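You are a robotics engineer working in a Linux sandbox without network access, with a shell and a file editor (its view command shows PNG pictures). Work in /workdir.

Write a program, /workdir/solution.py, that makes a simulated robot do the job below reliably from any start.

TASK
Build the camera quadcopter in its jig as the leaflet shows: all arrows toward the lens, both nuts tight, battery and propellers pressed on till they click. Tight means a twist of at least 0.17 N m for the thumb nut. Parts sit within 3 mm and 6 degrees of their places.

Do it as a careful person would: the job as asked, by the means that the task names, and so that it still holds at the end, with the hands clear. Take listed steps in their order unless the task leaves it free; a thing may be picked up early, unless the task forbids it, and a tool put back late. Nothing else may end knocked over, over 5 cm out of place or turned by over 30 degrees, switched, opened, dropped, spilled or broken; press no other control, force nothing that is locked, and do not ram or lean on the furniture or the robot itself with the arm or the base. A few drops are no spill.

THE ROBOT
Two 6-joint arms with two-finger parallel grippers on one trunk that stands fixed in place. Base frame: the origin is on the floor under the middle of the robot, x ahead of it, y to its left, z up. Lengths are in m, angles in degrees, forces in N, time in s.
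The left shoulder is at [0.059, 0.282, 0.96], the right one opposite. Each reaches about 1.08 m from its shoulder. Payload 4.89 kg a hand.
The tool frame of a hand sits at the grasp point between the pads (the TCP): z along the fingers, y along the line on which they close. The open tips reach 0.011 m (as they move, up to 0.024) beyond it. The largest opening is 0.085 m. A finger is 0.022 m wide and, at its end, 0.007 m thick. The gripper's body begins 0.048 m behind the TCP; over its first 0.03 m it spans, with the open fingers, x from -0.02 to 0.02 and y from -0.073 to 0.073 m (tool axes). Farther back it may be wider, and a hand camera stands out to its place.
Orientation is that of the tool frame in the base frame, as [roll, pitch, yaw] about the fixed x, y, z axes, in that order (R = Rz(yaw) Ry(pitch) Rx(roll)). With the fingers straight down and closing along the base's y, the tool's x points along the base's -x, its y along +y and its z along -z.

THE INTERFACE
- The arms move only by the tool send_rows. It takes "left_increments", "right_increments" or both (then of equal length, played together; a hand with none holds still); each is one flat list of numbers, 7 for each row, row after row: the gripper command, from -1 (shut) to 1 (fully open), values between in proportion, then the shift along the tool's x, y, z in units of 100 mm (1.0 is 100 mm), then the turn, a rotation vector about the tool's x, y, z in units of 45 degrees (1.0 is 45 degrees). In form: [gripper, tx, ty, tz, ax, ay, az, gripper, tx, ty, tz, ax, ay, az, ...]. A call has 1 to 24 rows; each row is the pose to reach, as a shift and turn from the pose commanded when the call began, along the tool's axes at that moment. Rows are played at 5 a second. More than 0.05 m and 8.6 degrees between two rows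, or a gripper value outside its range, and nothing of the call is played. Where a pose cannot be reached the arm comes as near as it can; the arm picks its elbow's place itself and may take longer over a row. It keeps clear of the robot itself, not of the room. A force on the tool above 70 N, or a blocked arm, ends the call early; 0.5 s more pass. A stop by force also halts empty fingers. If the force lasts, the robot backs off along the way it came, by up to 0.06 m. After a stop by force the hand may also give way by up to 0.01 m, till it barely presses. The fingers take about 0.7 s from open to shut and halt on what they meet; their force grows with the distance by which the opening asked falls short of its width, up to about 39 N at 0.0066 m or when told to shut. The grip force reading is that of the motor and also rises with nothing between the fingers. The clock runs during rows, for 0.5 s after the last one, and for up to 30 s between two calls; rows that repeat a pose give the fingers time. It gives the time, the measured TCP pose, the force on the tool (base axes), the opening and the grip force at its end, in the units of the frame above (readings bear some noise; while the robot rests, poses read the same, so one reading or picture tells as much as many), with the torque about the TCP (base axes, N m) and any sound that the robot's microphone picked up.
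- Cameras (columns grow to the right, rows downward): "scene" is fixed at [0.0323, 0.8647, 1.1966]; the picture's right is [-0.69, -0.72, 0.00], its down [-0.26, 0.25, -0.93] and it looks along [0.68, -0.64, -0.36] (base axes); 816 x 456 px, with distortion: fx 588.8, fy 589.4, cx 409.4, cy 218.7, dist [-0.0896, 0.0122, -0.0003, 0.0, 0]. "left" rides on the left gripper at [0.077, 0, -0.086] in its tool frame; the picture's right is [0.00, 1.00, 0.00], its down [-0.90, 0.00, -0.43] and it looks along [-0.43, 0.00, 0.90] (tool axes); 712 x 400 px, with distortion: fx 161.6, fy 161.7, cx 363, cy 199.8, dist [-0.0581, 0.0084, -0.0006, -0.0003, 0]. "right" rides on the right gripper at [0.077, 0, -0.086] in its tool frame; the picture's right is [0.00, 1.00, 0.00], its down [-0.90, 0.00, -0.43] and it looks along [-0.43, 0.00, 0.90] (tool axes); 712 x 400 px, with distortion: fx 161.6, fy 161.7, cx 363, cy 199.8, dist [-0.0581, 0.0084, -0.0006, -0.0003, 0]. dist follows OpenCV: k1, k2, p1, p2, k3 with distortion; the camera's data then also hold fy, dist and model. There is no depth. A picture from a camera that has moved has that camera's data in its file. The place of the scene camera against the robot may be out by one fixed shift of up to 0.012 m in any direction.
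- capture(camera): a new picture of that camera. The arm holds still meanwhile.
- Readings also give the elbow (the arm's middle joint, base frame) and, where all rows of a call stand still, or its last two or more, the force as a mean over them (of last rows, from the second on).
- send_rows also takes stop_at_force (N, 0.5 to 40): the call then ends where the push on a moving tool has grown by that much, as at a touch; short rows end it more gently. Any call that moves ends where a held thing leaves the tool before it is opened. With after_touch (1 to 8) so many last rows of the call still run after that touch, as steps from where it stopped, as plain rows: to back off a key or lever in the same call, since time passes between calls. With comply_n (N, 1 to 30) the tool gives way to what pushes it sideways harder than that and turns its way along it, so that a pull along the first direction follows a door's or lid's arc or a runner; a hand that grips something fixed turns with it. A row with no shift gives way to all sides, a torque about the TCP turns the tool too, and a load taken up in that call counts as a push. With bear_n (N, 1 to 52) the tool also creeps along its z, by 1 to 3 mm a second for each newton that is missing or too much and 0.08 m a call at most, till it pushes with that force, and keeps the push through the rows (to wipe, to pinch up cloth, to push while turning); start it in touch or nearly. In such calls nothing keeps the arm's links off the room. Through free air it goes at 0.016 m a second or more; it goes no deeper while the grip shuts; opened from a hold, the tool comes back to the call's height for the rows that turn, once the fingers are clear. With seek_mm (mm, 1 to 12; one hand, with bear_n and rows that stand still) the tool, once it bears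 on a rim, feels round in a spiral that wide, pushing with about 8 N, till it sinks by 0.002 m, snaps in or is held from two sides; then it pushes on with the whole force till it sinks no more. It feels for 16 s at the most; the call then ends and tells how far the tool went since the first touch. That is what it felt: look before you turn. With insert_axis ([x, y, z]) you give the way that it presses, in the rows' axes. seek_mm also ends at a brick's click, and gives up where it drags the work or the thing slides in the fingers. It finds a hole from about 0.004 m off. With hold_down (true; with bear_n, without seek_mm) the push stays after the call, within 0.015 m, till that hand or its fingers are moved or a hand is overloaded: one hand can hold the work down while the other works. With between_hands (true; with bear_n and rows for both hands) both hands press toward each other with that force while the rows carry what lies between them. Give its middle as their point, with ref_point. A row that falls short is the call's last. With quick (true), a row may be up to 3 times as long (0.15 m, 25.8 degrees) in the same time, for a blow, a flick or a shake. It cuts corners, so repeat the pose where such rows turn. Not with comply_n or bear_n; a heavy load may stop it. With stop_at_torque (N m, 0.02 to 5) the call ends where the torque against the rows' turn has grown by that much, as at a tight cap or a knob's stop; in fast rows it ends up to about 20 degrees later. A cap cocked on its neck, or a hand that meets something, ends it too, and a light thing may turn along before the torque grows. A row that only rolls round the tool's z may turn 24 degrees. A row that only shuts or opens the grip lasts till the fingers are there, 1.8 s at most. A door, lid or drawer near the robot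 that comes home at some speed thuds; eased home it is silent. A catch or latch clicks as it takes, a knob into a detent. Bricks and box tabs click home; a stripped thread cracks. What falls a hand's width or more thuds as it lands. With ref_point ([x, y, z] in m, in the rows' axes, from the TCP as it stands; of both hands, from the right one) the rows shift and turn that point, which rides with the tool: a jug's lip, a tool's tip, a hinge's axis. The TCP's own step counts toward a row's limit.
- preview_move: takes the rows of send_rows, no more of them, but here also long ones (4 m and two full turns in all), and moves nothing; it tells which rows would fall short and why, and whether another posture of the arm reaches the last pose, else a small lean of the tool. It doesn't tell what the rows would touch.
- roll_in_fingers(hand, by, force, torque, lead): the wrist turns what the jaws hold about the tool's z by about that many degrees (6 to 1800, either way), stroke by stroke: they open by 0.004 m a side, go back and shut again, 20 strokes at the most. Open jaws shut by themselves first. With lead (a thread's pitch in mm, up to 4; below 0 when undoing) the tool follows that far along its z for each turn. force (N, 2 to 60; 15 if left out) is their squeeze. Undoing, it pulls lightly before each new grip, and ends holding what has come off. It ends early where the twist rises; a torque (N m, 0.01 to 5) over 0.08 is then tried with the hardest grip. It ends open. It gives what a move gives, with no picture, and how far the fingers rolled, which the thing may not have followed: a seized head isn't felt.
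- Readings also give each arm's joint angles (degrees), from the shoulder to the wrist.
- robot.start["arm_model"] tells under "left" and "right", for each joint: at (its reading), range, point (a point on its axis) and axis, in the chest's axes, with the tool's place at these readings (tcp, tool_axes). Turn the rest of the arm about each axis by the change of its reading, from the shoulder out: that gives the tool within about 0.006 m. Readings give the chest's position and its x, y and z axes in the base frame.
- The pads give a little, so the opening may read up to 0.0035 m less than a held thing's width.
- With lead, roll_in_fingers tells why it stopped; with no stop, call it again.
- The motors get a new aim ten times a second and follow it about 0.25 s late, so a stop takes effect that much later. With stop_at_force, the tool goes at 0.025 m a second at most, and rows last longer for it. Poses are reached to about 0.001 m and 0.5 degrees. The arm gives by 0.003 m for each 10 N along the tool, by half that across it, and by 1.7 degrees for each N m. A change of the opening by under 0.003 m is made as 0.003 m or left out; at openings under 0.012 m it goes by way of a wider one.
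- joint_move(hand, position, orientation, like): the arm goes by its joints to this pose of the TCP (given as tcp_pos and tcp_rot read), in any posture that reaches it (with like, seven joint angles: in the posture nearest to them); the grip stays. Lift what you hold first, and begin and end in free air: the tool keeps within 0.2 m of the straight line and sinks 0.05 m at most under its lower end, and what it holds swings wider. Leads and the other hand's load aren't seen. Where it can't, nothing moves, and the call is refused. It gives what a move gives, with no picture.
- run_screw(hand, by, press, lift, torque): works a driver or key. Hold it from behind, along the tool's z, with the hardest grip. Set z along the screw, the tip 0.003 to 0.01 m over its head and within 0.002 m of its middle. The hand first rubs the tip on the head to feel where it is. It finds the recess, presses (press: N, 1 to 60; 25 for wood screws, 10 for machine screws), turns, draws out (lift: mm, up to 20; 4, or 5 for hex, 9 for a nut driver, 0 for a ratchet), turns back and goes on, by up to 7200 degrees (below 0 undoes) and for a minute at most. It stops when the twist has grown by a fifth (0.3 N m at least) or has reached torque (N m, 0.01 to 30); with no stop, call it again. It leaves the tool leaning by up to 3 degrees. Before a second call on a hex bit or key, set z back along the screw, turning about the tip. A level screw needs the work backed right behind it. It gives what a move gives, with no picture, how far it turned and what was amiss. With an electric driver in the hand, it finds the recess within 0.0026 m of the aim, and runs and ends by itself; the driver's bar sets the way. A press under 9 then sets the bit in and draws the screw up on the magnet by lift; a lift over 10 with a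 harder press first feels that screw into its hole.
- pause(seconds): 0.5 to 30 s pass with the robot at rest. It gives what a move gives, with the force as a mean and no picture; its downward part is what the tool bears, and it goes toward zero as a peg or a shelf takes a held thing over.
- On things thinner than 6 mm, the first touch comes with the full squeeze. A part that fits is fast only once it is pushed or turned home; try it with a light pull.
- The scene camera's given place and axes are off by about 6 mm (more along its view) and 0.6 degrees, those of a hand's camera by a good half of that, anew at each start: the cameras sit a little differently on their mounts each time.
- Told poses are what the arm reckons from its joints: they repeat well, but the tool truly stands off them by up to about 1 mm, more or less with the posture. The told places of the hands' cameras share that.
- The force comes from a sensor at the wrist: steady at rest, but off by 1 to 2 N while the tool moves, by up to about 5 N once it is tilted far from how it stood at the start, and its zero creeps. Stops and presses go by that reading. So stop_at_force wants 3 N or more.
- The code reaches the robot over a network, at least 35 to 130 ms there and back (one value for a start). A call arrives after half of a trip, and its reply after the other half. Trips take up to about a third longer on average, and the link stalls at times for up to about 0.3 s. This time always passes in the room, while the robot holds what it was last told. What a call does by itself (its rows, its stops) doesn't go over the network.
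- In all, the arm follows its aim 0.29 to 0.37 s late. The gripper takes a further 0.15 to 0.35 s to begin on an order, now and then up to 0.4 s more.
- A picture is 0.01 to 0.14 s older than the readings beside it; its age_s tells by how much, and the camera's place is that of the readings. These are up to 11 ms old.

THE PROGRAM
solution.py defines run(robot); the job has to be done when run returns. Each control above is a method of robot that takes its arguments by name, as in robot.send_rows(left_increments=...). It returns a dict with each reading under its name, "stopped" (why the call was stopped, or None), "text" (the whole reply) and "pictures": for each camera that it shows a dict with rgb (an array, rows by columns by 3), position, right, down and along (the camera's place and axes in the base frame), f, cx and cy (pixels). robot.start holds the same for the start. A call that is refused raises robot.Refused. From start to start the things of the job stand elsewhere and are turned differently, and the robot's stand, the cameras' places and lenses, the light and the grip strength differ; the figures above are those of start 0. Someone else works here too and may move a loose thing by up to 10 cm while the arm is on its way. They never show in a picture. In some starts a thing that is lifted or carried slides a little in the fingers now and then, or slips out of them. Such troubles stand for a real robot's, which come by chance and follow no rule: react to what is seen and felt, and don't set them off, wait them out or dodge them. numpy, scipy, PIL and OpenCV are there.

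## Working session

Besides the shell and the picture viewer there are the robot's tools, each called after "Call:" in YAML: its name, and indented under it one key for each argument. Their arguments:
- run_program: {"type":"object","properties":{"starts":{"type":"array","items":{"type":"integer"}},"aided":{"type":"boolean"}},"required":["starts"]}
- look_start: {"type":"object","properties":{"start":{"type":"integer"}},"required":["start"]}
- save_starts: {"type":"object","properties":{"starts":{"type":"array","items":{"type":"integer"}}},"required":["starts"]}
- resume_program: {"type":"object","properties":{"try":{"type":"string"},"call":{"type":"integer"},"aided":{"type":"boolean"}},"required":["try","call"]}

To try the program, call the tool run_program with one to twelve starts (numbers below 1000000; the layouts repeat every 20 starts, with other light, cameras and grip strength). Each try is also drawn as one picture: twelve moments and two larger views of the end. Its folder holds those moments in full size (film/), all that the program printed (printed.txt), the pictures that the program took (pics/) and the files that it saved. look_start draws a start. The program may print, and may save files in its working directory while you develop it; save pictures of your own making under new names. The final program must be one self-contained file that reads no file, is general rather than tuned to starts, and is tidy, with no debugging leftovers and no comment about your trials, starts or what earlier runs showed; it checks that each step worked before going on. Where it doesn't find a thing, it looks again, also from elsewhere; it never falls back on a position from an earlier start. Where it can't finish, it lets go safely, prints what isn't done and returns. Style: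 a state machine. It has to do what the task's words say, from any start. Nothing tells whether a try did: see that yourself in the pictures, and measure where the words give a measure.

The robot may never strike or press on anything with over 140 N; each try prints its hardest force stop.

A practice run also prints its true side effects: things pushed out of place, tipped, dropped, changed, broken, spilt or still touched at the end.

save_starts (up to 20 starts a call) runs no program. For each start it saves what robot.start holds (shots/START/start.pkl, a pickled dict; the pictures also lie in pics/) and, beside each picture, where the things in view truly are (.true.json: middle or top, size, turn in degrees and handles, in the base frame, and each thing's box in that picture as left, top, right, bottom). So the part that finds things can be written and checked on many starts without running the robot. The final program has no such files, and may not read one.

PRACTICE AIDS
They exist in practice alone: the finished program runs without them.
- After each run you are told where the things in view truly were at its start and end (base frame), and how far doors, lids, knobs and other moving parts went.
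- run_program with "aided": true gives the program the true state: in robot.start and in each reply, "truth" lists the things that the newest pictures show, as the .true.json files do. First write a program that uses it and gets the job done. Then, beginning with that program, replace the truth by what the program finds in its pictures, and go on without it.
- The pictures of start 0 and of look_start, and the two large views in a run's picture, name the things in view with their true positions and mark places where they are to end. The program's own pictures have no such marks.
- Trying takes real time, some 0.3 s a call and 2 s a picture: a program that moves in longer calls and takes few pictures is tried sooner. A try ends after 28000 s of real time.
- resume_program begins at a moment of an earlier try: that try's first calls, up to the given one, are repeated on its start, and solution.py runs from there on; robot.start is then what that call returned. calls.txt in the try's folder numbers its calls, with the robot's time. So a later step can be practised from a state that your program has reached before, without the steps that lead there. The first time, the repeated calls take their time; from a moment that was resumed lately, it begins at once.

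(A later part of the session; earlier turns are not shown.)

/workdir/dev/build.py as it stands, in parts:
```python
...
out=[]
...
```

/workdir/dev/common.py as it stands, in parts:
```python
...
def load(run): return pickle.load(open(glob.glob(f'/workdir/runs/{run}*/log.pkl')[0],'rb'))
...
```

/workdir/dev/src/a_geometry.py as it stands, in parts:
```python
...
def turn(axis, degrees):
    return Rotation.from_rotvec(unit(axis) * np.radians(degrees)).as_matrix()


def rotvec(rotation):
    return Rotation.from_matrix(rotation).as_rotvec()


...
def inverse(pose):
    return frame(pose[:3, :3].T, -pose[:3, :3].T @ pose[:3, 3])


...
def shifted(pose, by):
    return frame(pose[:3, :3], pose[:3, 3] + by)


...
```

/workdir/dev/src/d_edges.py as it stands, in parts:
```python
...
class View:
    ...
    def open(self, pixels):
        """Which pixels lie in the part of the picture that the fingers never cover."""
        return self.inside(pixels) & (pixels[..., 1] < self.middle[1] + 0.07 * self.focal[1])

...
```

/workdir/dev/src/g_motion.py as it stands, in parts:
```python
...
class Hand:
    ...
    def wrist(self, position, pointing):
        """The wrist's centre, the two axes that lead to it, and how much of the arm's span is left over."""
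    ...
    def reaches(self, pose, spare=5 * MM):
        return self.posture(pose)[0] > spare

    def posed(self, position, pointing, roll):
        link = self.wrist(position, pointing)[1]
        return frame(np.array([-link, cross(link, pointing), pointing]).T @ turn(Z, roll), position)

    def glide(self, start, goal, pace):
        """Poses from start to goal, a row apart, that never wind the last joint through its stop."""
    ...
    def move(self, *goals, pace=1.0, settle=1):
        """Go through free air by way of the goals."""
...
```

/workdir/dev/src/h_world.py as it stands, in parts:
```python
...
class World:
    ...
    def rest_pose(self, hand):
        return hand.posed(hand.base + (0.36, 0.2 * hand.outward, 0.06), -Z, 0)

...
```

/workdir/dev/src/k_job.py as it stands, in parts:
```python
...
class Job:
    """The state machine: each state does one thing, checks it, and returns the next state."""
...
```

```bash
cd /workdir && cat dev/src/k_job.py
```

```text
from j_look import *  # DEV


# ---------------------------------------------------------------- the job

class Job:
    """The state machine: each state does one thing, checks it, and returns the next state."""

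    TIGHT = 0.21        # N m that a nut has to bear at the least
    SNUG = 0.26         # N m at which it is no longer run down in long strokes
    AMPLE = 0.32        # N m that it is turned to, if the pads hold
    SWING = 1.1 * MM    # how far a motor may stand aside of its place
    PATIENCE = 10       # setbacks borne without a part being fitted
    EFFORT = 45         # moves planned without a part being fitted

    def __init__(self, robot):
        self.robot, self.ear = robot, Ear()
        self.world = World([Hand(robot, side, self.ear) for side in ("left", "right")])
        self.planner = Planner(self.world)
        self.lookout = Lookout(self.world, self.planner)
        self.steps = self.planner.steps  # DEV
        self.move = self.seat = self.seen = self.swing = None
        self.suspects, self.suspected = [], False
        self.surveyed = self.audited = self.mounted = self.fast = False
        self.progress = self.setbacks = self.efforts = self.searches = self.unfound = 0
        self.aims = self.fastenings = self.swings = self.put_downs = 0

    def run(self, state):
        """Go from state to state. Whatever goes wrong in one, a refused call or an unreadable picture too, is a setback."""
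        while state:
            TAG[:] = [state.__name__, self.move and self.move.part.kind.name]  # DEV
            note(f"== {state.__name__} t={max(h.reply['time'] for h in self.world.hands):.0f} call={CALLS[0]} cpu={time.process_time():.0f}")  # DEV
            try:
                state = state()
            except Exception as trouble:
                if not isinstance(trouble, Setback): note(traceback.format_exc())  # DEV
                print(f"Setback in {state.__name__}: {trouble}")
                note(f"SETBACK {trouble}")  # DEV
                self.setbacks += 1
                state = self.recover if self.setbacks < self.PATIENCE else self.finish

    def survey(self):
        """Find the jig, learn the cameras' mounts, and find all that lies on the table."""
        world, views = self.world, []
        if not self.lookout.find_jig():
            raise Setback("the jig is not in sight")
        for hand in sorted(world.hands, key=lambda hand: np.linalg.norm(hand.base - world.jig.pose[:3, 3])):
            views += self.lookout.calibrate(hand, not views)
        self.lookout.map_table(views)
        self.surveyed = True
        self.lookout.scan_table(views, undisturbed=True)
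        note("found", [(t.kind.name[:3], round(t.quality, 2)) for t in world.loose])  # DEV
        return self.choose

    def choose(self):
        """Plan the next move for the earliest stage of the leaflet that is still open."""
        checkpoint(self)  # DEV
        self.efforts += 1
        self.ear.clicked = self.suspected = False
        if self.ear.alarmed:
            self.ear.alarmed, self.suspects = False, [step for step in self.planner.steps if step.part and step.kind in PRESSES]
        if self.suspects and self.efforts < self.EFFORT:
            return self.recheck
        if not self.planner.due() or self.efforts > self.EFFORT:
            return self.finish
        if any(part.doubtful for part in self.world.loose):
            return self.examine
        if sum(map(self.lookout.missing, PARTS)) > self.unfound:
            return self.search
        self.move = move = self.planner.next_move()
        if not move:
            return self.search
        note("choose", move.part.kind.name, "fit" if move.step else "relay", move.hand.side, move.cost, move.taking.grip.pitch, move.part.centre, move.leaving.tool[:3, 3], "tilts", np.array([tilt(move.part.pose), tilt(move.leaving.pose), 180 - tilt(move.taking.tool), 180 - tilt(move.leaving.tool)]).round())  # DEV
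        if move.taking is move.leaving:
            self.seat = move.leaving.pose
            self.mount()
            return self.verify
        if move.step and move.step.covers and not self.audited:
            return self.audit
        return self.take if (move.part, move.hand) in self.planner.seen else self.inspect

    def audit(self):
        """Before a plate goes over them, see that the parts which lie open on their seats have not been knocked off."""
        hand = self.move.hand
        for step in self.move.step.covers:
            part = step.part
            views = self.lookout.close_views(hand, part, facing(part.centre - hand.base), 2)
            if len(views) < 2:
                continue
            seat, pose, match = self.lookout.measure_fit(step, views, part, part.pose)
            if match < max(FAINT, 0.55 * part.quality) or not step.holds(pose, seat):
                self.reopen(step).doubtful = True
                raise Setback(f"the {part.kind.name} is no longer on its seat")
        self.audited = True
        return self.choose

    def recheck(self):
        """A push fit was heard to come off, but not which one: each of them is looked at and pressed once more."""
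        step = self.suspects.pop()
        self.reopen(step)
        self.move = self.planner.staying(step)
        if not self.move:
            return self.choose
        self.seat, self.suspected = self.move.leaving.pose, True
        self.mount()
        return self.verify

    def reopen(self, step):
        """Count a step as open again, and its part as loose. Gives the part."""
        part, step.part = step.part, None
        self.world.seated.remove(part)
        self.world.loose.append(part)
        return part

    def examine(self):
        """Make sure of a part that has fallen or toppled, or that showed badly from afar."""
        self.planner.seen.clear()
        self.lookout.examine(next(part for part in self.world.loose if part.doubtful))
        return self.choose

    def search(self):
        """With a part lost or no move in sight, go over the whole table again, from other places than before."""
        self.searches += 1
        if self.searches > 4:
            return self.finish
        self.lookout.look_everywhere((0.06, -0.05, 0.02, -0.02)[self.searches - 1])
        self.planner.seen, self.unfound = set(), sum(map(self.lookout.missing, PARTS))
        note("found", [(t.kind.name[:3], round(t.quality, 2)) for t in self.world.loose])  # DEV
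        return self.choose

    def inspect(self):
        """See from near by that the part is still there, and just how it lies."""
        hand, part = self.move.hand, self.move.part
        hand.opening = self.move.taking.opening
        if self.lookout.inspect(hand, part, upright(self.move.taking.tool)):
            self.planner.seen.add((part, hand))
        return self.choose

    def take(self):
        """Grip the part and lift it clear."""
        hand, part, taking = self.move.hand, self.move.part, self.move.taking
        self.planner.seen, self.planner.misfit, self.audited, self.aims, self.put_downs = set(), None, False, 0, 0
        hand.opening, way = taking.opening, taking.tool[:3, 2]
        self.world.travel(hand, shifted(taking.tool, -0.026 * way), settle=2)
        hand.feel(taking.tool, way, 4 * MM, 4)
        note("down", mmdeg(difference(hand.pose, taking.tool)), hand.force)  # DEV
        if hand.short_of(taking.tool, way) > 2.5 * MM:
            raise Setback(f"the fingers met something on their way to the {part.kind.name}")
        hand.set_opening(0)
        note("shut", hand.width / MM, taking.grip.width / MM, hand.force, hand.reply[hand.side + "_gripper_force"])  # DEV
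        if abs(hand.width - taking.grip.width) > 2.5 * MM:
            raise Setback(f"the fingers did not close on the {part.kind.name} as they should")
        aside = difference(inverse(hand.pose) @ taking.tool, np.eye(4)) * [1, 0, 1, 0, 1, 0]
        hand.load, hand.held_width = part, hand.width
        hand.hold = nudged(np.eye(4), aside) @ inverse(taking.grip.tool)
        self.lookout.learn_hold(hand, tilt(part.pose) < 1)
        gripped, rise = hand.pose, max(0.022, self.world.headroom(part, part.pose) + 6 * MM)
        if hand.feel(shifted(gripped, rise * Z), Z, 5 * MM, 6):
            hand.feel(gripped, -Z, 2 * MM, 6)
            self.let_go(taking.opening)
            raise Setback(f"the {part.kind.name} did not come up freely")
        return self.aim if self.move.step else self.set_down

    def let_go(self, opening):
        hand = self.move.hand
        hand.load = None
        if hand.opening < opening:
            hand.set_opening(opening)
        hand.back_off(0.03)

    def set_down(self):
        """Stand the held part on the free place chosen for it."""
        hand, part, leaving = self.move.hand, self.move.part, self.move.leaving
        self.world.travel(hand, shifted(leaving.pose @ inverse(hand.hold), 0.022 * Z), settle=2)
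        self.lookout.watch_hold(hand, [hand.look().balance(self.world.jig.pose)])
        goal = leaving.pose @ inverse(hand.hold)
        hand.feel(shifted(goal, -4 * MM * Z), -Z, 2 * MM, 3.5)
        note("set", mmdeg(difference(hand.pose, goal)), hand.force)  # DEV
        part.doubtful = max(tilt(part.pose), 10 * tilt(leaving.pose)) > ASKEW
        rotation = leaving.pose[:3, :3]
        rotation = align(rotation @ part.model.settled(-rotation[2]), -Z) @ rotation
        part.pose = shifted(lying(part.model, rotation), np.r_[apply(leaving.pose, part.model.centre)[:2], self.world.table])
        self.let_go(leaving.opening)
        return self.choose

    def aim(self):
        """Carry the part to its seat, and measure the two against each other."""
        hand, part, step = self.move.hand, self.move.part, self.move.step
        self.aims += 1
        views = self.lookout.views_beside(hand, shifted(self.move.leaving.pose @ inverse(hand.hold), (step.entry + 6 * MM) * Z))
        self.lookout.watch_hold(hand, views)
        self.seat = self.lookout.measure_seat(step, views, part, lambda view: view.tool @ hand.hold) @ self.move.leaving.pose
        return self.insert

    def insert(self):
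        """Lower the part over its guides, feeling for them where it is stopped short."""
        hand, part, step = self.move.hand, self.move.part, self.move.step
        goal = self.seat @ inverse(hand.hold)
        above = shifted(goal, (step.entry + 5 * MM) * Z)
        self.world.go(hand, above)
        line, sought = goal, np.inf
        while True:
            hand.feel(shifted(line, -step.sink * Z), -Z, 1.5 * MM, 4)
            if step.rest < hand.short_of(goal, -Z) < step.rest + 5.5 * MM:
                note("first", mmdeg(difference(hand.pose, goal)), hand.force)  # DEV
                hand.feel(shifted(line, -step.sink * Z), -Z, 0.7 * MM, 7)
            short = hand.short_of(goal, -Z)
            note("felt", mmdeg(difference(hand.pose, goal)), hand.force)  # DEV
            if short < step.rest:
                self.mount()
                return self.release if self.fast else self.screw if part.kind is NUT else self.push
            if short > min(sought - 2 * MM, step.entry + 2.5 * MM):
                break
            hand.seek(3)
            note("sought", mmdeg(difference(hand.pose, goal)), hand.force)  # DEV
            line, sought = shifted(hand.pose, -hand.short_of(goal, -Z) * Z), short
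        hand.feel(shifted(hand.pose, hand.short_of(above, Z) * Z), Z, 5 * MM, 15)
        if self.aims > 1:
            raise Setback(f"the {part.kind.name} does not go onto its seat")
        return self.aim

    def mount(self):
        """From now on the part is on its seat, and is never lifted again: it might take the rest along."""
        part = self.move.part
        part.pose, self.move.hand.load, self.mounted = self.seat, None, True
        self.fast, self.fastenings, self.swings = part.kind is not NUT and part.kind not in PRESSES, 0, 0

    def push(self):
        """Push the part down its seat while it is still in the fingers, for it to click home."""
        hand = self.move.hand
        if not self.ear.clicked:
            hand.bear(26)
            note("pushed", mmdeg(difference(hand.pose, self.seat @ inverse(hand.hold))), int(self.ear.clicked))  # DEV
        return self.release

    def screw(self):
        """Run the nut down its stud till it begins to bear."""
        hand = self.move.hand
        spot = np.r_[hand.pose[:2, 3], self.seat[2, 3] + 8.3 * MM + tip_reach(24 * MM)]
        for _ in range(10):
            why = str(hand.read(self.robot.roll_in_fingers(hand=hand.side, by=420, lead=1, torque=self.SNUG))["stopped"])
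            note("rolled", (hand.pose[:3, 3] - spot) / MM, hand.width / MM, hand.force, tilt(hand.pose), hand.roll(hand.pose), hand.roll(self.move.leaving.tool))  # DEV
            hand.opening = max(hand.width, 30 * MM)
            if "nothing" in why:
                break
            if "torque" in why:
                hand.move(hand.posed(spot, -Z, np.clip(hand.roll(hand.pose) - 25, -160, 85)))
                return self.tighten
            if np.linalg.norm(hand.pose[:3, 3] - spot) > 0.8 * MM:
                hand.move(frame(hand.pose[:3, :3], spot))
        return self.release

    def tighten(self):
        """Turn the nut on in small steps, reading its twist at rest. The pads bite on its corners and slide over its flats."""
        hand, idle, twists = self.move.hand, [], [0.0]
        for _ in range(3):
            hand.read(self.robot.pause(seconds=0.5))
            idle.append(hand.twist)
        hand.set_opening(0)
        while len(twists) < 18 and np.mean(twists[-2:]) < self.AMPLE:
            hand.send([frame(turn(Z, 4.5))] * 2)
            twists.append(hand.twist - np.mean(idle))
        note("twists", np.array(idle), np.array(twists[1:]), hand.roll(hand.pose), hand.width / MM, hand.force, hand.reply[hand.side + "_gripper_force"])  # DEV
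        self.fast = max(twists) > self.TIGHT
        return self.release

    def release(self):
        """Let go of the part on its seat."""
        self.let_go(max(self.move.leaving.opening, self.move.hand.width + 3 * MM * (self.move.part.kind is NUT)))
        return self.verify

    def verify(self):
        """See that the part is on its seat, and fast if it has to be. If it isn't there, it counts as loose again."""
        hand, part, step = self.move.hand, self.move.part, self.move.step
        views = self.lookout.close_views(hand, part, upright(hand.pose), 2)
        if not views:
            raise Setback(f"the {hand.side} camera can't get near the {part.kind.name}")
        self.seat, pose, part.quality = self.lookout.measure_fit(step, views, part, self.move.leaving.pose)
        self.seen = pose
        if step.carrier and self.ear.clicked and self.swings < 2:
            self.swing, self.swings = self.lookout.measure_swing(step, views, part, self.seat), self.swings + 1
            if np.linalg.norm(self.swing) > self.SWING:
                return self.regrip
        if part.kind in PRESSES and self.ear.clicked or part.kind is NUT and self.fast:
            return self.record
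        if part.quality < FAINT:
            self.mounted = False
            self.world.loose.remove(part)
            self.lookout.look_round(hand, part.centre)
            raise Setback(f"the {part.kind.name} is not to be seen on its seat")
        if step.holds(pose, self.seat):
            self.fastenings += 1
            if self.fast:
                return self.record
            if self.fastenings < 3:
                return self.regrip if part.kind is NUT else self.press
            if part.kind is NUT and pose[2, 3] < self.seat[2, 3] + 4 * MM:
                print("A thumb nut is on its thread, but does not take up the twist.")
                return self.finish
            self.planner.misfit = part
        part.pose, self.mounted = pose, False
        raise Setback(f"the {part.kind.name} has not gone home on its seat")

    def regrip(self):
        """Bring the open fingers down round a nut on its stud, or round a propeller's hub on its shaft."""
        hand, part, grip = self.move.hand, self.move.part, self.move.leaving.grip
        hand.opening, goal = grip.width + 7.5 * MM, self.seat @ grip.tool
        way = goal[:3, 2]
        self.world.go(hand, shifted(goal, -0.025 * way), settle=2)
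        if hand.feel(goal, way, 3 * MM, 4) and hand.short_of(goal, way) > 3 * MM:
            raise Setback(f"the fingers met something on their way to the {part.kind.name}")
        return self.screw if part.kind is NUT else self.straighten

    def straighten(self):
        """Swing an arm back to the middle of its play, by the hub of its propeller; hub and hand both give a little."""
        hand, way = self.move.hand, -unit(self.swing)
        goal = shifted(self.seat @ self.move.leaving.grip.tool, 0.4 * MM * way - self.swing)
        hand.set_opening(0)
        note("held", mmdeg(difference(hand.pose, goal)), hand.force, hand.width / MM)  # DEV
        if not hand.feel(goal, way, MM, 12):
            note("halfway", hand.short_of(goal, way) / MM, hand.force)  # DEV
            hand.nudge(way * np.clip(hand.short_of(goal, way), 0, 1.5 * MM))
        note("swung", self.swing / MM, hand.short_of(goal, way) / MM, hand.force, hand.width / MM)  # DEV
        return self.release

    def press(self):
        """Press the part home with the fingertips, till it clicks."""
        hand, part, planner = self.move.hand, self.move.part, self.planner
        poses = [(self.seat @ frame(turn(Z, yaw)), 0) for yaw in part.kind.spins]
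        accesses = planner.reachable(PRESSES[part.kind], poses, 0.02, [hand])
        for access in accesses:
            access.cost += access.grip.cost + angle_between(access.tool[:3, 0], hand.pose[:3, 0]) / 90
        pressing = min(accesses, key=lambda access: access.cost, default=None)
        if not pressing:
            raise Setback(f"the {part.kind.name} can't be pressed from here")
        hand.opening = pressing.grip.width
        self.world.go(hand, shifted(pressing.tool, 0.016 * Z), settle=2)
        hand.feel(shifted(pressing.tool, -3 * MM * Z), -Z, 1.5 * MM, 4)
        if part.kind is BATTERY and tilt(self.seen) > 1.5:
            # One end lies on an end stop: draw it off.
            downhill = self.seat[:3, 0] * np.sign(self.seat[:3, 0] @ self.seen[:3, 2])
            hand.nudge(1.5 * MM * downhill - MM * Z)
        for force in (26, 38):
            if not self.ear.clicked:
                hand.bear(force)
                note("pressed", force, mmdeg(difference(hand.pose, pressing.tool)), hand.force, int(self.ear.clicked), hand.width / MM)  # DEV
        hand.move(shifted(pressing.tool, 0.02 * Z))
        self.ear.clicked |= self.suspected
        return self.verify

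    def record(self):
        """Count the step as done."""
        part, step = self.move.part, self.move.step
        part.pose, step.part, self.mounted, self.ear.clicked = self.move.leaving.pose, part, False, False
        self.world.loose.remove(part)
        self.world.seated.append(part)
        if len(self.world.seated) > self.progress:
            self.progress, self.setbacks, self.efforts, self.searches = len(self.world.seated), 0, 0, 0
        return self.choose

    def recover(self):
        """After a setback: put down what is held, or get the fingers clear and see what has become of the part."""
        self.planner.seen.clear()
        if not self.surveyed:
            return self.survey
        if not self.move:
            return self.choose
        hand, part, world = self.move.hand, self.move.part, self.world
        hand.read(self.robot.pause(seconds=1))
        if hand.load and hand.gripping() and self.put_downs < 2:
            self.put_downs += 1
            self.move = self.planner.putting_down(self.move) or self.move
            if not self.move.step:
                return self.set_down
        lost, hand.load = hand.load, None
        if hand.opening == 0:
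            hand.set_opening(max(hand.width + 5 * MM, self.move.taking.opening))
        if hand.pose[2, 3] < world.table + 0.12:
            hand.back_off(0.03)
        if lost:
            world.loose.remove(part)
            self.lookout.look_round(hand, hand.pose[:3, 3])
        return self.verify if self.mounted else self.choose

    def finish(self):
        """Put down what is still held, take the hands away, and say what is left undone."""
        world = self.world
        for hand in world.hands if world.jig else ():
            try:
                if hand.load and self.recover() == self.set_down:
                    self.set_down()
                world.park(hand)
            except Exception as trouble:
                print(f"The {hand.side} hand stays where it is: {trouble}")
        undone = [step.kind.name for step in self.planner.steps if not step.part]
        print("Not fitted: " + ", ".join(undone) if undone else "The quadcopter is built.")


def run(robot):
    job = Job(robot)
    job.run(job.survey)
```

```bash
cd /workdir && ls runs/033_start190 | head -30; cat dev/exp/harness.py; grep -n "SETBACK" runs/033_start190/log.txt | head -20; tail -n 60 runs/033_start190/log.txt | cut -c1-200
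```

```text
calls.txt
ck117.pkl
ck141.pkl
ck163.pkl
ck182.pkl
ck206.pkl
ck222.pkl
ck244.pkl
ck266.pkl
ck292.pkl
ck304.pkl
ck329.pkl
ck339.pkl
ck74.pkl
ck96.pkl
film
film.png
log.pkl
log.txt
pics
printed.txt
shown.pkl
solution.py
import pickle, time, os, json, traceback, re
CONF = {}  # CONF
KINDS = {k.name: k for k in TRAYS + PARTS}
class Done(BaseException): pass
class Counting:
    def __init__(s, robot): s.r = robot; s.start = robot.start; s.Refused = robot.Refused
    def __getattr__(s, name):
        def call(**kw):
            CALLS[0] += 1
            out = getattr(s.r, name)(**kw)
            if name != 'capture' and (out.get('stopped') or name != 'send_rows' or 'bear_n' in kw or re.search('sound|heard', out['text'], re.I)):
                note('   >', CALLS[0], name, {k: v for k, v in kw.items() if 'incr' not in k and 'axis' not in k}, brief(out))
            return out
        return call
def brief(out):
    return ' | '.join(l for l in out['text'].split('\n') if not re.match(r'(left|right|chest|time)[_ :]', l)).replace('the force on the tool changed by as much as was asked', 'F').replace("; the commanded pose now lies on the row's line, as far along as the tool got", '')[:420]
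def sound(hand): return ''
def checkpoint(job):
    w = job.world; n = sum(bool(s.part) for s in job.steps)
    pack = lambda L: [(t.kind.name if t.kind else 'leaflet', t.pose, t.quality) for t in L]
    if job.planner.seen: return
    pickle.dump(dict(start={k: job.robot.start[k] for k in ('arm_model', 'chest position')}, call=CALLS[0], jig=w.jig.pose, rim=w.rim, fixtures=pack(w.fixtures), seated=pack(w.seated), loose=pack(w.loose),
                     hands=[(h.mount, h.bias, h.opening) for h in w.hands], steps=[w.seated.index(s.part) if s.part else None for s in job.steps]), open(f'ck{CALLS[0]}.pkl', 'wb'))
    note('CHECKPOINT', CALLS[0], 'seated', n)
    if n >= CONF.get('stop', 99): raise Done
def restore(job, ck):
    w = job.world
    unpack = lambda L: [Thing(KINDS[n].model if n in KINDS else LEAFLET, T, KINDS.get(n)) for n, T, q in L]
    w.jig, w.rim, w.fixtures, w.seated, w.loose = Thing(JIG, ck['jig']), ck['rim'], unpack(ck['fixtures']), unpack(ck['seated']), unpack(ck['loose'])
    for t, (n, T, q) in zip(w.seated, ck['seated']): t.quality = min(q, 0.55)
    for h, v in zip(w.hands, ck['hands']): h.mount, h.bias, h.opening = v
    for s, i in zip(job.steps, ck['steps']): s.part = None if i is None else w.seated[i]
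    for h in w.hands: h.read(job.robot.start)
    CALLS[0] = ck['call']
def run(robot):
    t0 = time.time(); robot = Counting(robot); ck = None
    if robot.start['time'] > 0:
        ck = pickle.load(open(CONF['resume'], 'rb'))
        robot.start = {**ck['start'], **robot.start}
        if 'left_tcp_pos' not in robot.start: robot.start = {**robot.start, **robot.pause(seconds=0.5)}; ck['call'] += 1
    job = Job(robot)
    try:
        if ck: restore(job, ck)
        if ck: job.surveyed = True
        if 'pre' in globals(): pre(job)
        job.run(job.choose if ck else job.survey)
    except Done: pass
    except Exception: note(traceback.format_exc()); print(traceback.format_exc()[-500:])
    open('log.txt', 'w').write('\n'.join(LOG) + '\n')
    pickle.dump(RECORD, open('log.pkl', 'wb')); pickle.dump(SHOWN, open('shown.pkl', 'wb'))
    print('real', round(time.time() - t0), 'cpu', round(time.process_time()), 'seated', len(job.world.seated))
232:SETBACK the flight controller slipped out of the fingers
257:SETBACK the flight controller slipped out of the fingers
283:SETBACK the right hand did not get where it was sent (held back)
295:SETBACK the right hand did not get where it was sent (held back)
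300:SETBACK the right hand did not get where it was sent (held back)
305:SETBACK the right hand did not get where it was sent (held back)
310:SETBACK the right hand did not get where it was sent (held back)
315:SETBACK the right hand did not get where it was sent (held back)
320:SETBACK the right hand did not get where it was sent (held back)
325:SETBACK the right hand did not get where it was sent (held back)
CHECKPOINT 339 seated 7
choose flight controller relay right 15.84 0 [0.67 0.01 0.75] [0.51 0.25 0.77] tilts [179.  65.  46.  70.]
== inspect t=538 call=339 cpu=76
lag [2.1 2.1 0.8] [ 0.    0.   -0.05] [-0.6 -0.8  0.8]
lag [1.9 2.  0.7] [-0.07 -0.07 -0.05] [-0.6 -1.1  0.4]
remeasure flight controller 3 [0.82, 0.81, 0.81, 0.81] [ 0.25  0.14  0.44 -0.67 -1.01  0.65] 179.17
grounded 0.34
== choose t=565 call=348 cpu=76
choose flight controller relay right 13.72 0 [0.67 0.01 0.75] [0.51 0.25 0.77] tilts [179.  65.  45.  70.]
== take t=565 call=348 cpu=77
down [-0.08 -0.05  0.4  -0.17 -0.2  -0.19] [-2.  -0.1 -1.7]
shut 40.3 40.2 [-2.2 -0.4 -2. ] 43.5
hold [-0.07  0.19 -0.02  0.15 -0.18  0.66] sight [-0.09  0.24  0.    0.15 -0.19  0.66] 0.78
== set_down t=575 call=353 cpu=77
lag [ -3.78   6.36 -38.18] [-2.72 -0.14 -0.03] [3.7 0.5 2. ]
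lag [ -4.28   6.86 -38.08] [-2.78 -0.22  0.07] [3.6 0.8 1.6]
SETBACK the right hand did not get where it was sent (held back)
== recover t=584 call=357 cpu=78
   > 358 pause {'seconds': 1} 
== set_down t=585 call=358 cpu=79
lag [  -7.08   11.46 -103.02] [-2.78 -0.22  0.07] [3.5 1.3 2. ]
lag [  -7.08   11.46 -103.02] [-2.78 -0.22  0.07] [3.4 1.  2.1]
slide [ 0.28  0.16 -0.49  0.03  0.43 -0.05] px 0.25 [0.8  0.66 0.6  0.5  0.28 0.25 0.73 0.66 0.6 ]
lag [ 2.000e-02  6.000e-02 -2.462e+01] [-0.87 -0.24  0.08] [3.2 1.4 2.2]
lag [ -0.08   0.06 -24.62] [-0.87 -0.24  0.08] [3.2 1.6 1.9]
set [ 0.28 -0.26 49.72  0.84  0.25 -0.07] [2.8 0.9 2. ]
lag [-6.09  3.52  2.59] [0. 0. 0.] [3.  0.8 1.5]
lag [-6.09  3.52  2.59] [0. 0. 0.] [3.3 1.1 1.5]
SETBACK the right hand did not get where it was sent (held back)
== recover t=597 call=371 cpu=79
   > 372 pause {'seconds': 1} 
lag [-8.69  5.34  3.18] [ 0.03 -0.02 -0.01] [3.3 0.9 1.9]
lag [-8.89  5.44  3.18] [ 0.03 -0.02  0.09] [3.4 1.2 1.9]
SETBACK the right hand did not get where it was sent (held back)
== recover t=602 call=376 cpu=79
   > 377 pause {'seconds': 1} 
lag [-10.29   5.94   4.18] [ 0.03 -0.02 -0.01] [3.2 0.7 2.1]
lag [-10.39   5.94   4.18] [ 0.03 -0.02  0.09] [3.4 0.8 1.8]
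SETBACK the right hand did not get where it was sent (held back)
== recover t=607 call=381 cpu=79
   > 382 pause {'seconds': 1} 
lag [-10.08   5.66   3.98] [-0.  -0.  -0.1] [3.8 1.  2. ]
lag [-10.18   5.66   4.08] [0. 0. 0.] [3.5 1.2 2.2]
SETBACK the right hand did not get where it was sent (held back)
== recover t=612 call=386 cpu=79
   > 387 pause {'seconds': 1} 
lag [-10.29   6.04   4.48] [ 0.03 -0.02 -0.01] [3.7 1.1 2.1]
lag [-10.29   5.94   4.58] [ 0.03 -0.02  0.09] [3.7 0.6 2.4]
SETBACK the right hand did not get where it was sent (held back)
== recover t=617 call=391 cpu=79
   > 392 pause {'seconds': 1} 
lag [-10.58   6.76   4.08] [-0.  -0.  -0.1] [2.7 0.6 1.8]
lag [-10.68   6.86   4.18] [-0.  -0.  -0.1] [2.8 0.7 1.9]
SETBACK the right hand did not get where it was sent (held back)
== recover t=622 call=396 cpu=79
   > 397 pause {'seconds': 1} 
lag [-9.98  5.66  4.18] [-0.  -0.  -0.1] [3.5 0.8 2.2]
lag [-9.88  5.56  3.98] [0. 0. 0.] [3.4 0.6 1.9]
SETBACK the right hand did not get where it was sent (held back)
== finish t=627 call=401 cpu=79
```

```bash
cd /workdir && sed -n 350,372p runs/033_start190/calls.txt | cut -c1-260
```

```text
350 571.0 s send_rows
351 573.1 s send_rows
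352 573.1 s capture
353 574.8 s send_rows
354 581.1 s send_rows
355 581.9 s send_rows
356 582.8 s send_rows
357 583.6 s send_rows
358 585.2 s pause
359 586.2 s send_rows
360 587.1 s send_rows
361 588.3 s send_rows
362 588.4 s capture
363 589.7 s send_rows
364 590.6 s send_rows
365 591.4 s send_rows
366 592.5 s send_rows
367 593.9 s send_rows
368 594.8 s send_rows
369 595.6 s send_rows
370 596.5 s send_rows
371 597.3 s send_rows
372 598.9 s pause
```

View /workdir/runs/033_start190/film.png

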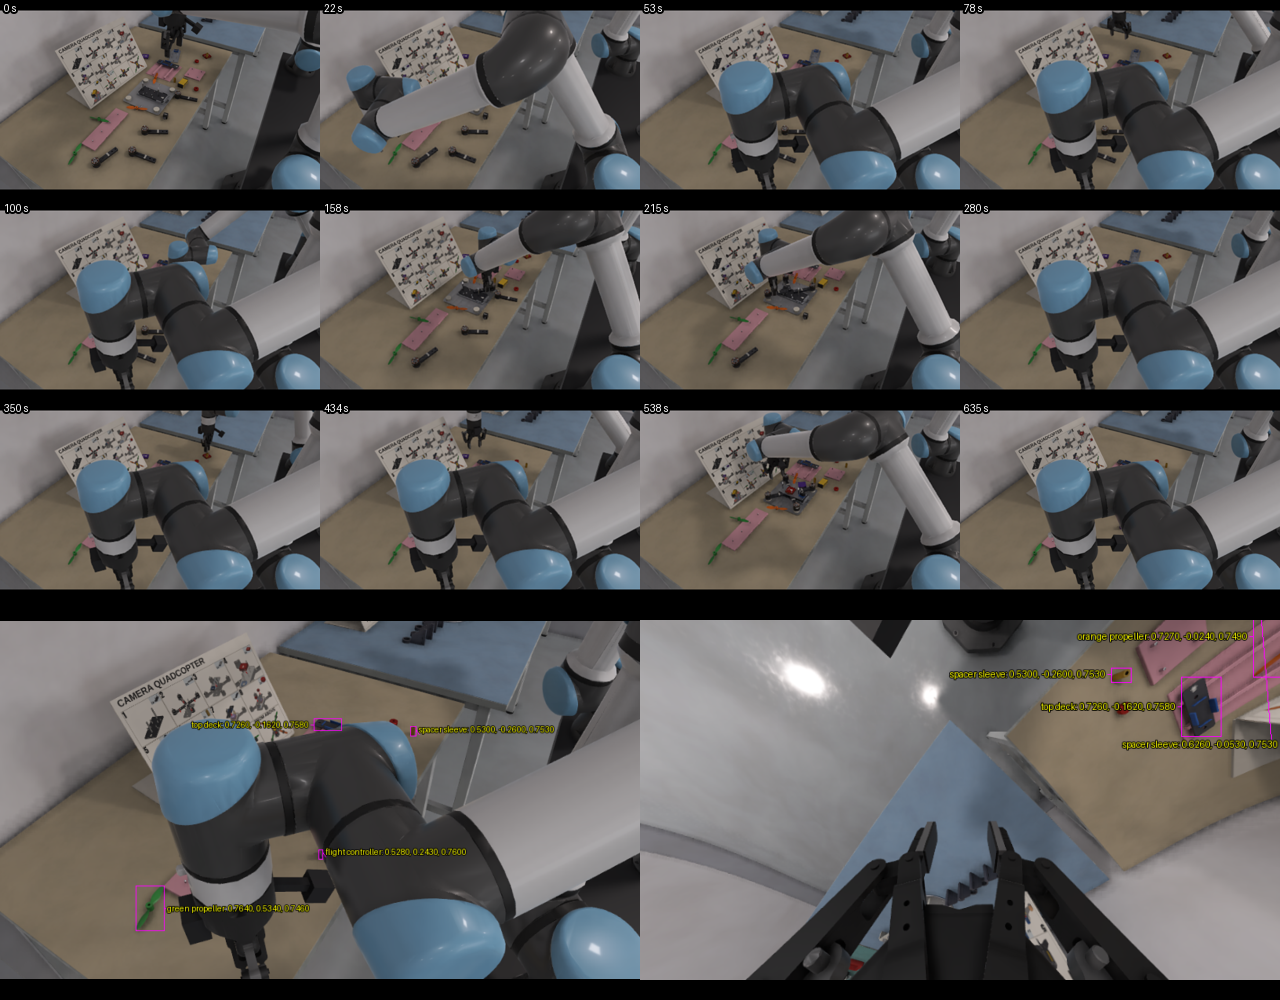

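```bash
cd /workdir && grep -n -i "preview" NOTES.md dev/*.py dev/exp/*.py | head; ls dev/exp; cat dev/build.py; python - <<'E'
import pickle, numpy as np
np.set_printoptions(precision=3, suppress=True)
R=pickle.load(open('runs/033_start190/log.pkl','rb'))
for r in R[-3:]:
    print(r['side'], r['tag'], r['tool'])
E
```

```text
batt1.py
cam1.py
first.py
harness.py
pop.py
survey.py
twist.py
twist2.py
x1.py
x2.py
"""build.py [--final] [extra.py ...]: join dev/src into solution.py (DEV lines are kept unless --final, DEV imports never)"""
import sys,glob,re,os
final='--final' in sys.argv
extra=[a for a in sys.argv[1:] if not a.startswith('--')]
upto=[a[7:] for a in sys.argv if a.startswith('--upto=')]
files=sorted(glob.glob('/workdir/dev/src/*.py'))
if upto: files=[f for f in files if os.path.basename(f)[0]<=upto[0]]
out=[]
for f in files+extra:
    lines=[l for l in open(f).read().split('\n') if not (l.endswith('# DEV') and (final or re.match(r'from [a-z]_\w+ import',l)))]
    out.append('\n'.join(lines).strip('\n'))
text='\n\n\n'.join(out)+'\n'
text=re.sub(r'\n{4,}','\n\n\n',text)
text=text.replace('CONF = {}  # CONF','CONF = '+open('/workdir/dev/conf.json').read().strip())
compile(text,'solution.py','exec')
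open('/workdir/solution.py','w').write(text)
print(len(text.split('\n')),'lines')
right ['inspect', 'flight controller'] [[ 0.912 -0.4   -0.093  0.593]
 [-0.357 -0.884  0.302  0.073]
 [-0.203 -0.242 -0.949  0.826]
 [ 0.     0.     0.     1.   ]]
right ['take', 'flight controller'] [[ 0.419 -0.817 -0.395  0.677]
 [-0.577 -0.576  0.579 -0.004]
 [-0.701 -0.015 -0.713  0.771]
 [ 0.     0.     0.     1.   ]]
right ['set_down', 'flight controller'] [[ 0.299 -0.5    0.813  0.507]
 [-0.204 -0.866 -0.457  0.253]
 [ 0.932 -0.029 -0.36   0.79 ]
 [ 0.     0.     0.     1.   ]]
```

```bash
cd /workdir && cat > dev/exp/prev.py <<'E'
import pickle, time
def preview(hand, poses):
    steps = [inverse(hand.pose) @ p for p in poses]
    rows = [np.r_[1, s[:3, 3] / 0.1, np.degrees(rotvec(s[:3, :3])) / 45] for s in steps]
    return hand.robot.preview_move(**{hand.side + "_increments": np.concatenate(rows).tolist()})
def run(robot):
    job = Job(robot); w = job.world; out = []
    for h in w.hands: h.move(w.rest_pose(h), pace=2)
    left, right = w.hands
    T = np.array([[0.299,-0.5,0.813,0.507],[-0.204,-0.866,-0.457,0.253],[0.932,-0.029,-0.36,0.74],[0,0,0,1]])
    T[:3,:3] = Rotation.from_matrix(T[:3,:3]).as_matrix()
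    def path(h, T):
        ps = h.glide(h.pose, shifted(T, 0.1*Z), 1)
        k = int(np.ceil(len(ps) / 16))
        return ps[k-1:-1:k] + ps[-1:] + [shifted(T, z*Z) for z in (0.075, 0.05, 0.025, 0)]
    t0 = time.time(); r = preview(right, path(right, T)); print(r.keys(), r['text'][:900], time.time() - t0)
    rng = np.random.default_rng(robot.start['arm_model']['left']['at'][0].__hash__() % 1000)
    t0 = time.time()
    while len(out) < 400 and time.time() - t0 < 400:
        h = w.hands[rng.integers(2)]
        lean, az = rng.uniform(0, 73), rng.uniform(0, 360)
        pointing = turn(Z, az) @ turn(Y, lean) @ -Z
        T = h.posed(np.array([rng.uniform(0.4, 0.9), rng.uniform(-0.55, 0.6), 0.755]), pointing, rng.uniform(-165, 165))
        if not (h.reaches(T) and h.reaches(shifted(T, 0.1*Z))): continue
        ps = path(h, T)
        try: r = preview(h, ps)
        except Exception as e: r = {'text': 'EXC ' + str(e)}
        out.append(dict(side=h.side, T=T, path=ps, lean=lean, wrist=h.wrist(T[:3,3], T[:3,2]), base=h.base, reply={k: v for k, v in r.items() if k != 'pictures'}))
    pickle.dump(out, open('prev.pkl', 'wb')); print(len(out), time.time() - t0)
E
python dev/build.py dev/exp/prev.py
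```

```text
2622 lines
```

Call:
run_program:
  starts: [190]

```text
start 190: the program ran to its end; ended at 34 s after 403 calls; force stops 0; side effects: none; picture: runs/034_start190/film.png
truly, at the start (base frame, m): motor arm middle [0.521, 0.035, 0.762], turned 12.0 degrees; motor arm middle [0.547, 0.287, 0.762], turned 28.0 degrees; motor arm middle [0.529, 0.412, 0.762], turned 7.0 degrees; motor arm middle [0.65, 0.486, 0.762], turned 75.0 degrees; clamp plate middle [0.737, -0.273, 0.752], turned 18.0 degrees; speed controller middle [0.567, -0.366, 0.744], turned -32.0 degrees; flight controller middle [0.889, -0.179, 0.744], turned -69.0 degrees; flight camera middle [0.547, 0.195, 0.751], turned -169.0 degrees; spacer sleeve middle [0.561, -0.35, 0.762], turned 22.0 degrees; spacer sleeve middle [0.626, -0.053, 0.753], turned -84.0 degrees; top deck middle [0.726, -0.162, 0.758], turned -90.0 degrees; green propeller middle [0.764, 0.534, 0.746], turned 107.0 degrees; orange propeller middle [0.689, 0.209, 0.748], turned -164.0 degrees; green propeller middle [0.797, 0.349, 0.749], turned 10.0 degrees; orange propeller middle [0.727, -0.024, 0.749], turned 107.0 degrees; thumb nut middle [0.502, -0.047, 0.747], turned 142.0 degrees
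truly, at the end (base frame, m): motor arm middle [0.521, 0.035, 0.762], turned 12.0 degrees; motor arm middle [0.547, 0.287, 0.762], turned 28.0 degrees; motor arm middle [0.529, 0.412, 0.762], turned 7.0 degrees; motor arm middle [0.65, 0.486, 0.762], turned 75.0 degrees; clamp plate middle [0.737, -0.273, 0.752], turned 18.0 degrees; speed controller middle [0.567, -0.366, 0.744], turned -32.0 degrees; flight controller middle [0.889, -0.179, 0.744], turned -69.0 degrees; flight camera middle [0.547, 0.195, 0.751], turned -169.0 degrees; spacer sleeve middle [0.561, -0.35, 0.762], turned 22.0 degrees; spacer sleeve middle [0.626, -0.053, 0.753], turned -84.0 degrees; top deck middle [0.726, -0.162, 0.758], turned -90.0 degrees; green propeller middle [0.764, 0.534, 0.746], turned 107.0 degrees; orange propeller middle [0.689, 0.209, 0.748], turned -164.0 degrees; orange propeller middle [0.727, -0.024, 0.749], turned 107.0 degrees; thumb nut middle [0.502, -0.047, 0.747], turned 142.0 degrees; thumb nut middle [0.596, -0.278, 0.747], turned -68.0 degrees
dict_keys(['stopped', 'text', 'right hand would fall short', 'pictures']) right hand would fall short: row 15, 16, 17, 18, 19, 20 (row 15: joint 6 at its end (1 is at the shoulder); short by 0.013 m and 78.0 degrees; no clear posture reaches the last pose from here; it does with the tool turned by [2.0, 11.0, -10.0] degrees about the base axes) 0.3920929431915283
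400 75.78521394729614
```

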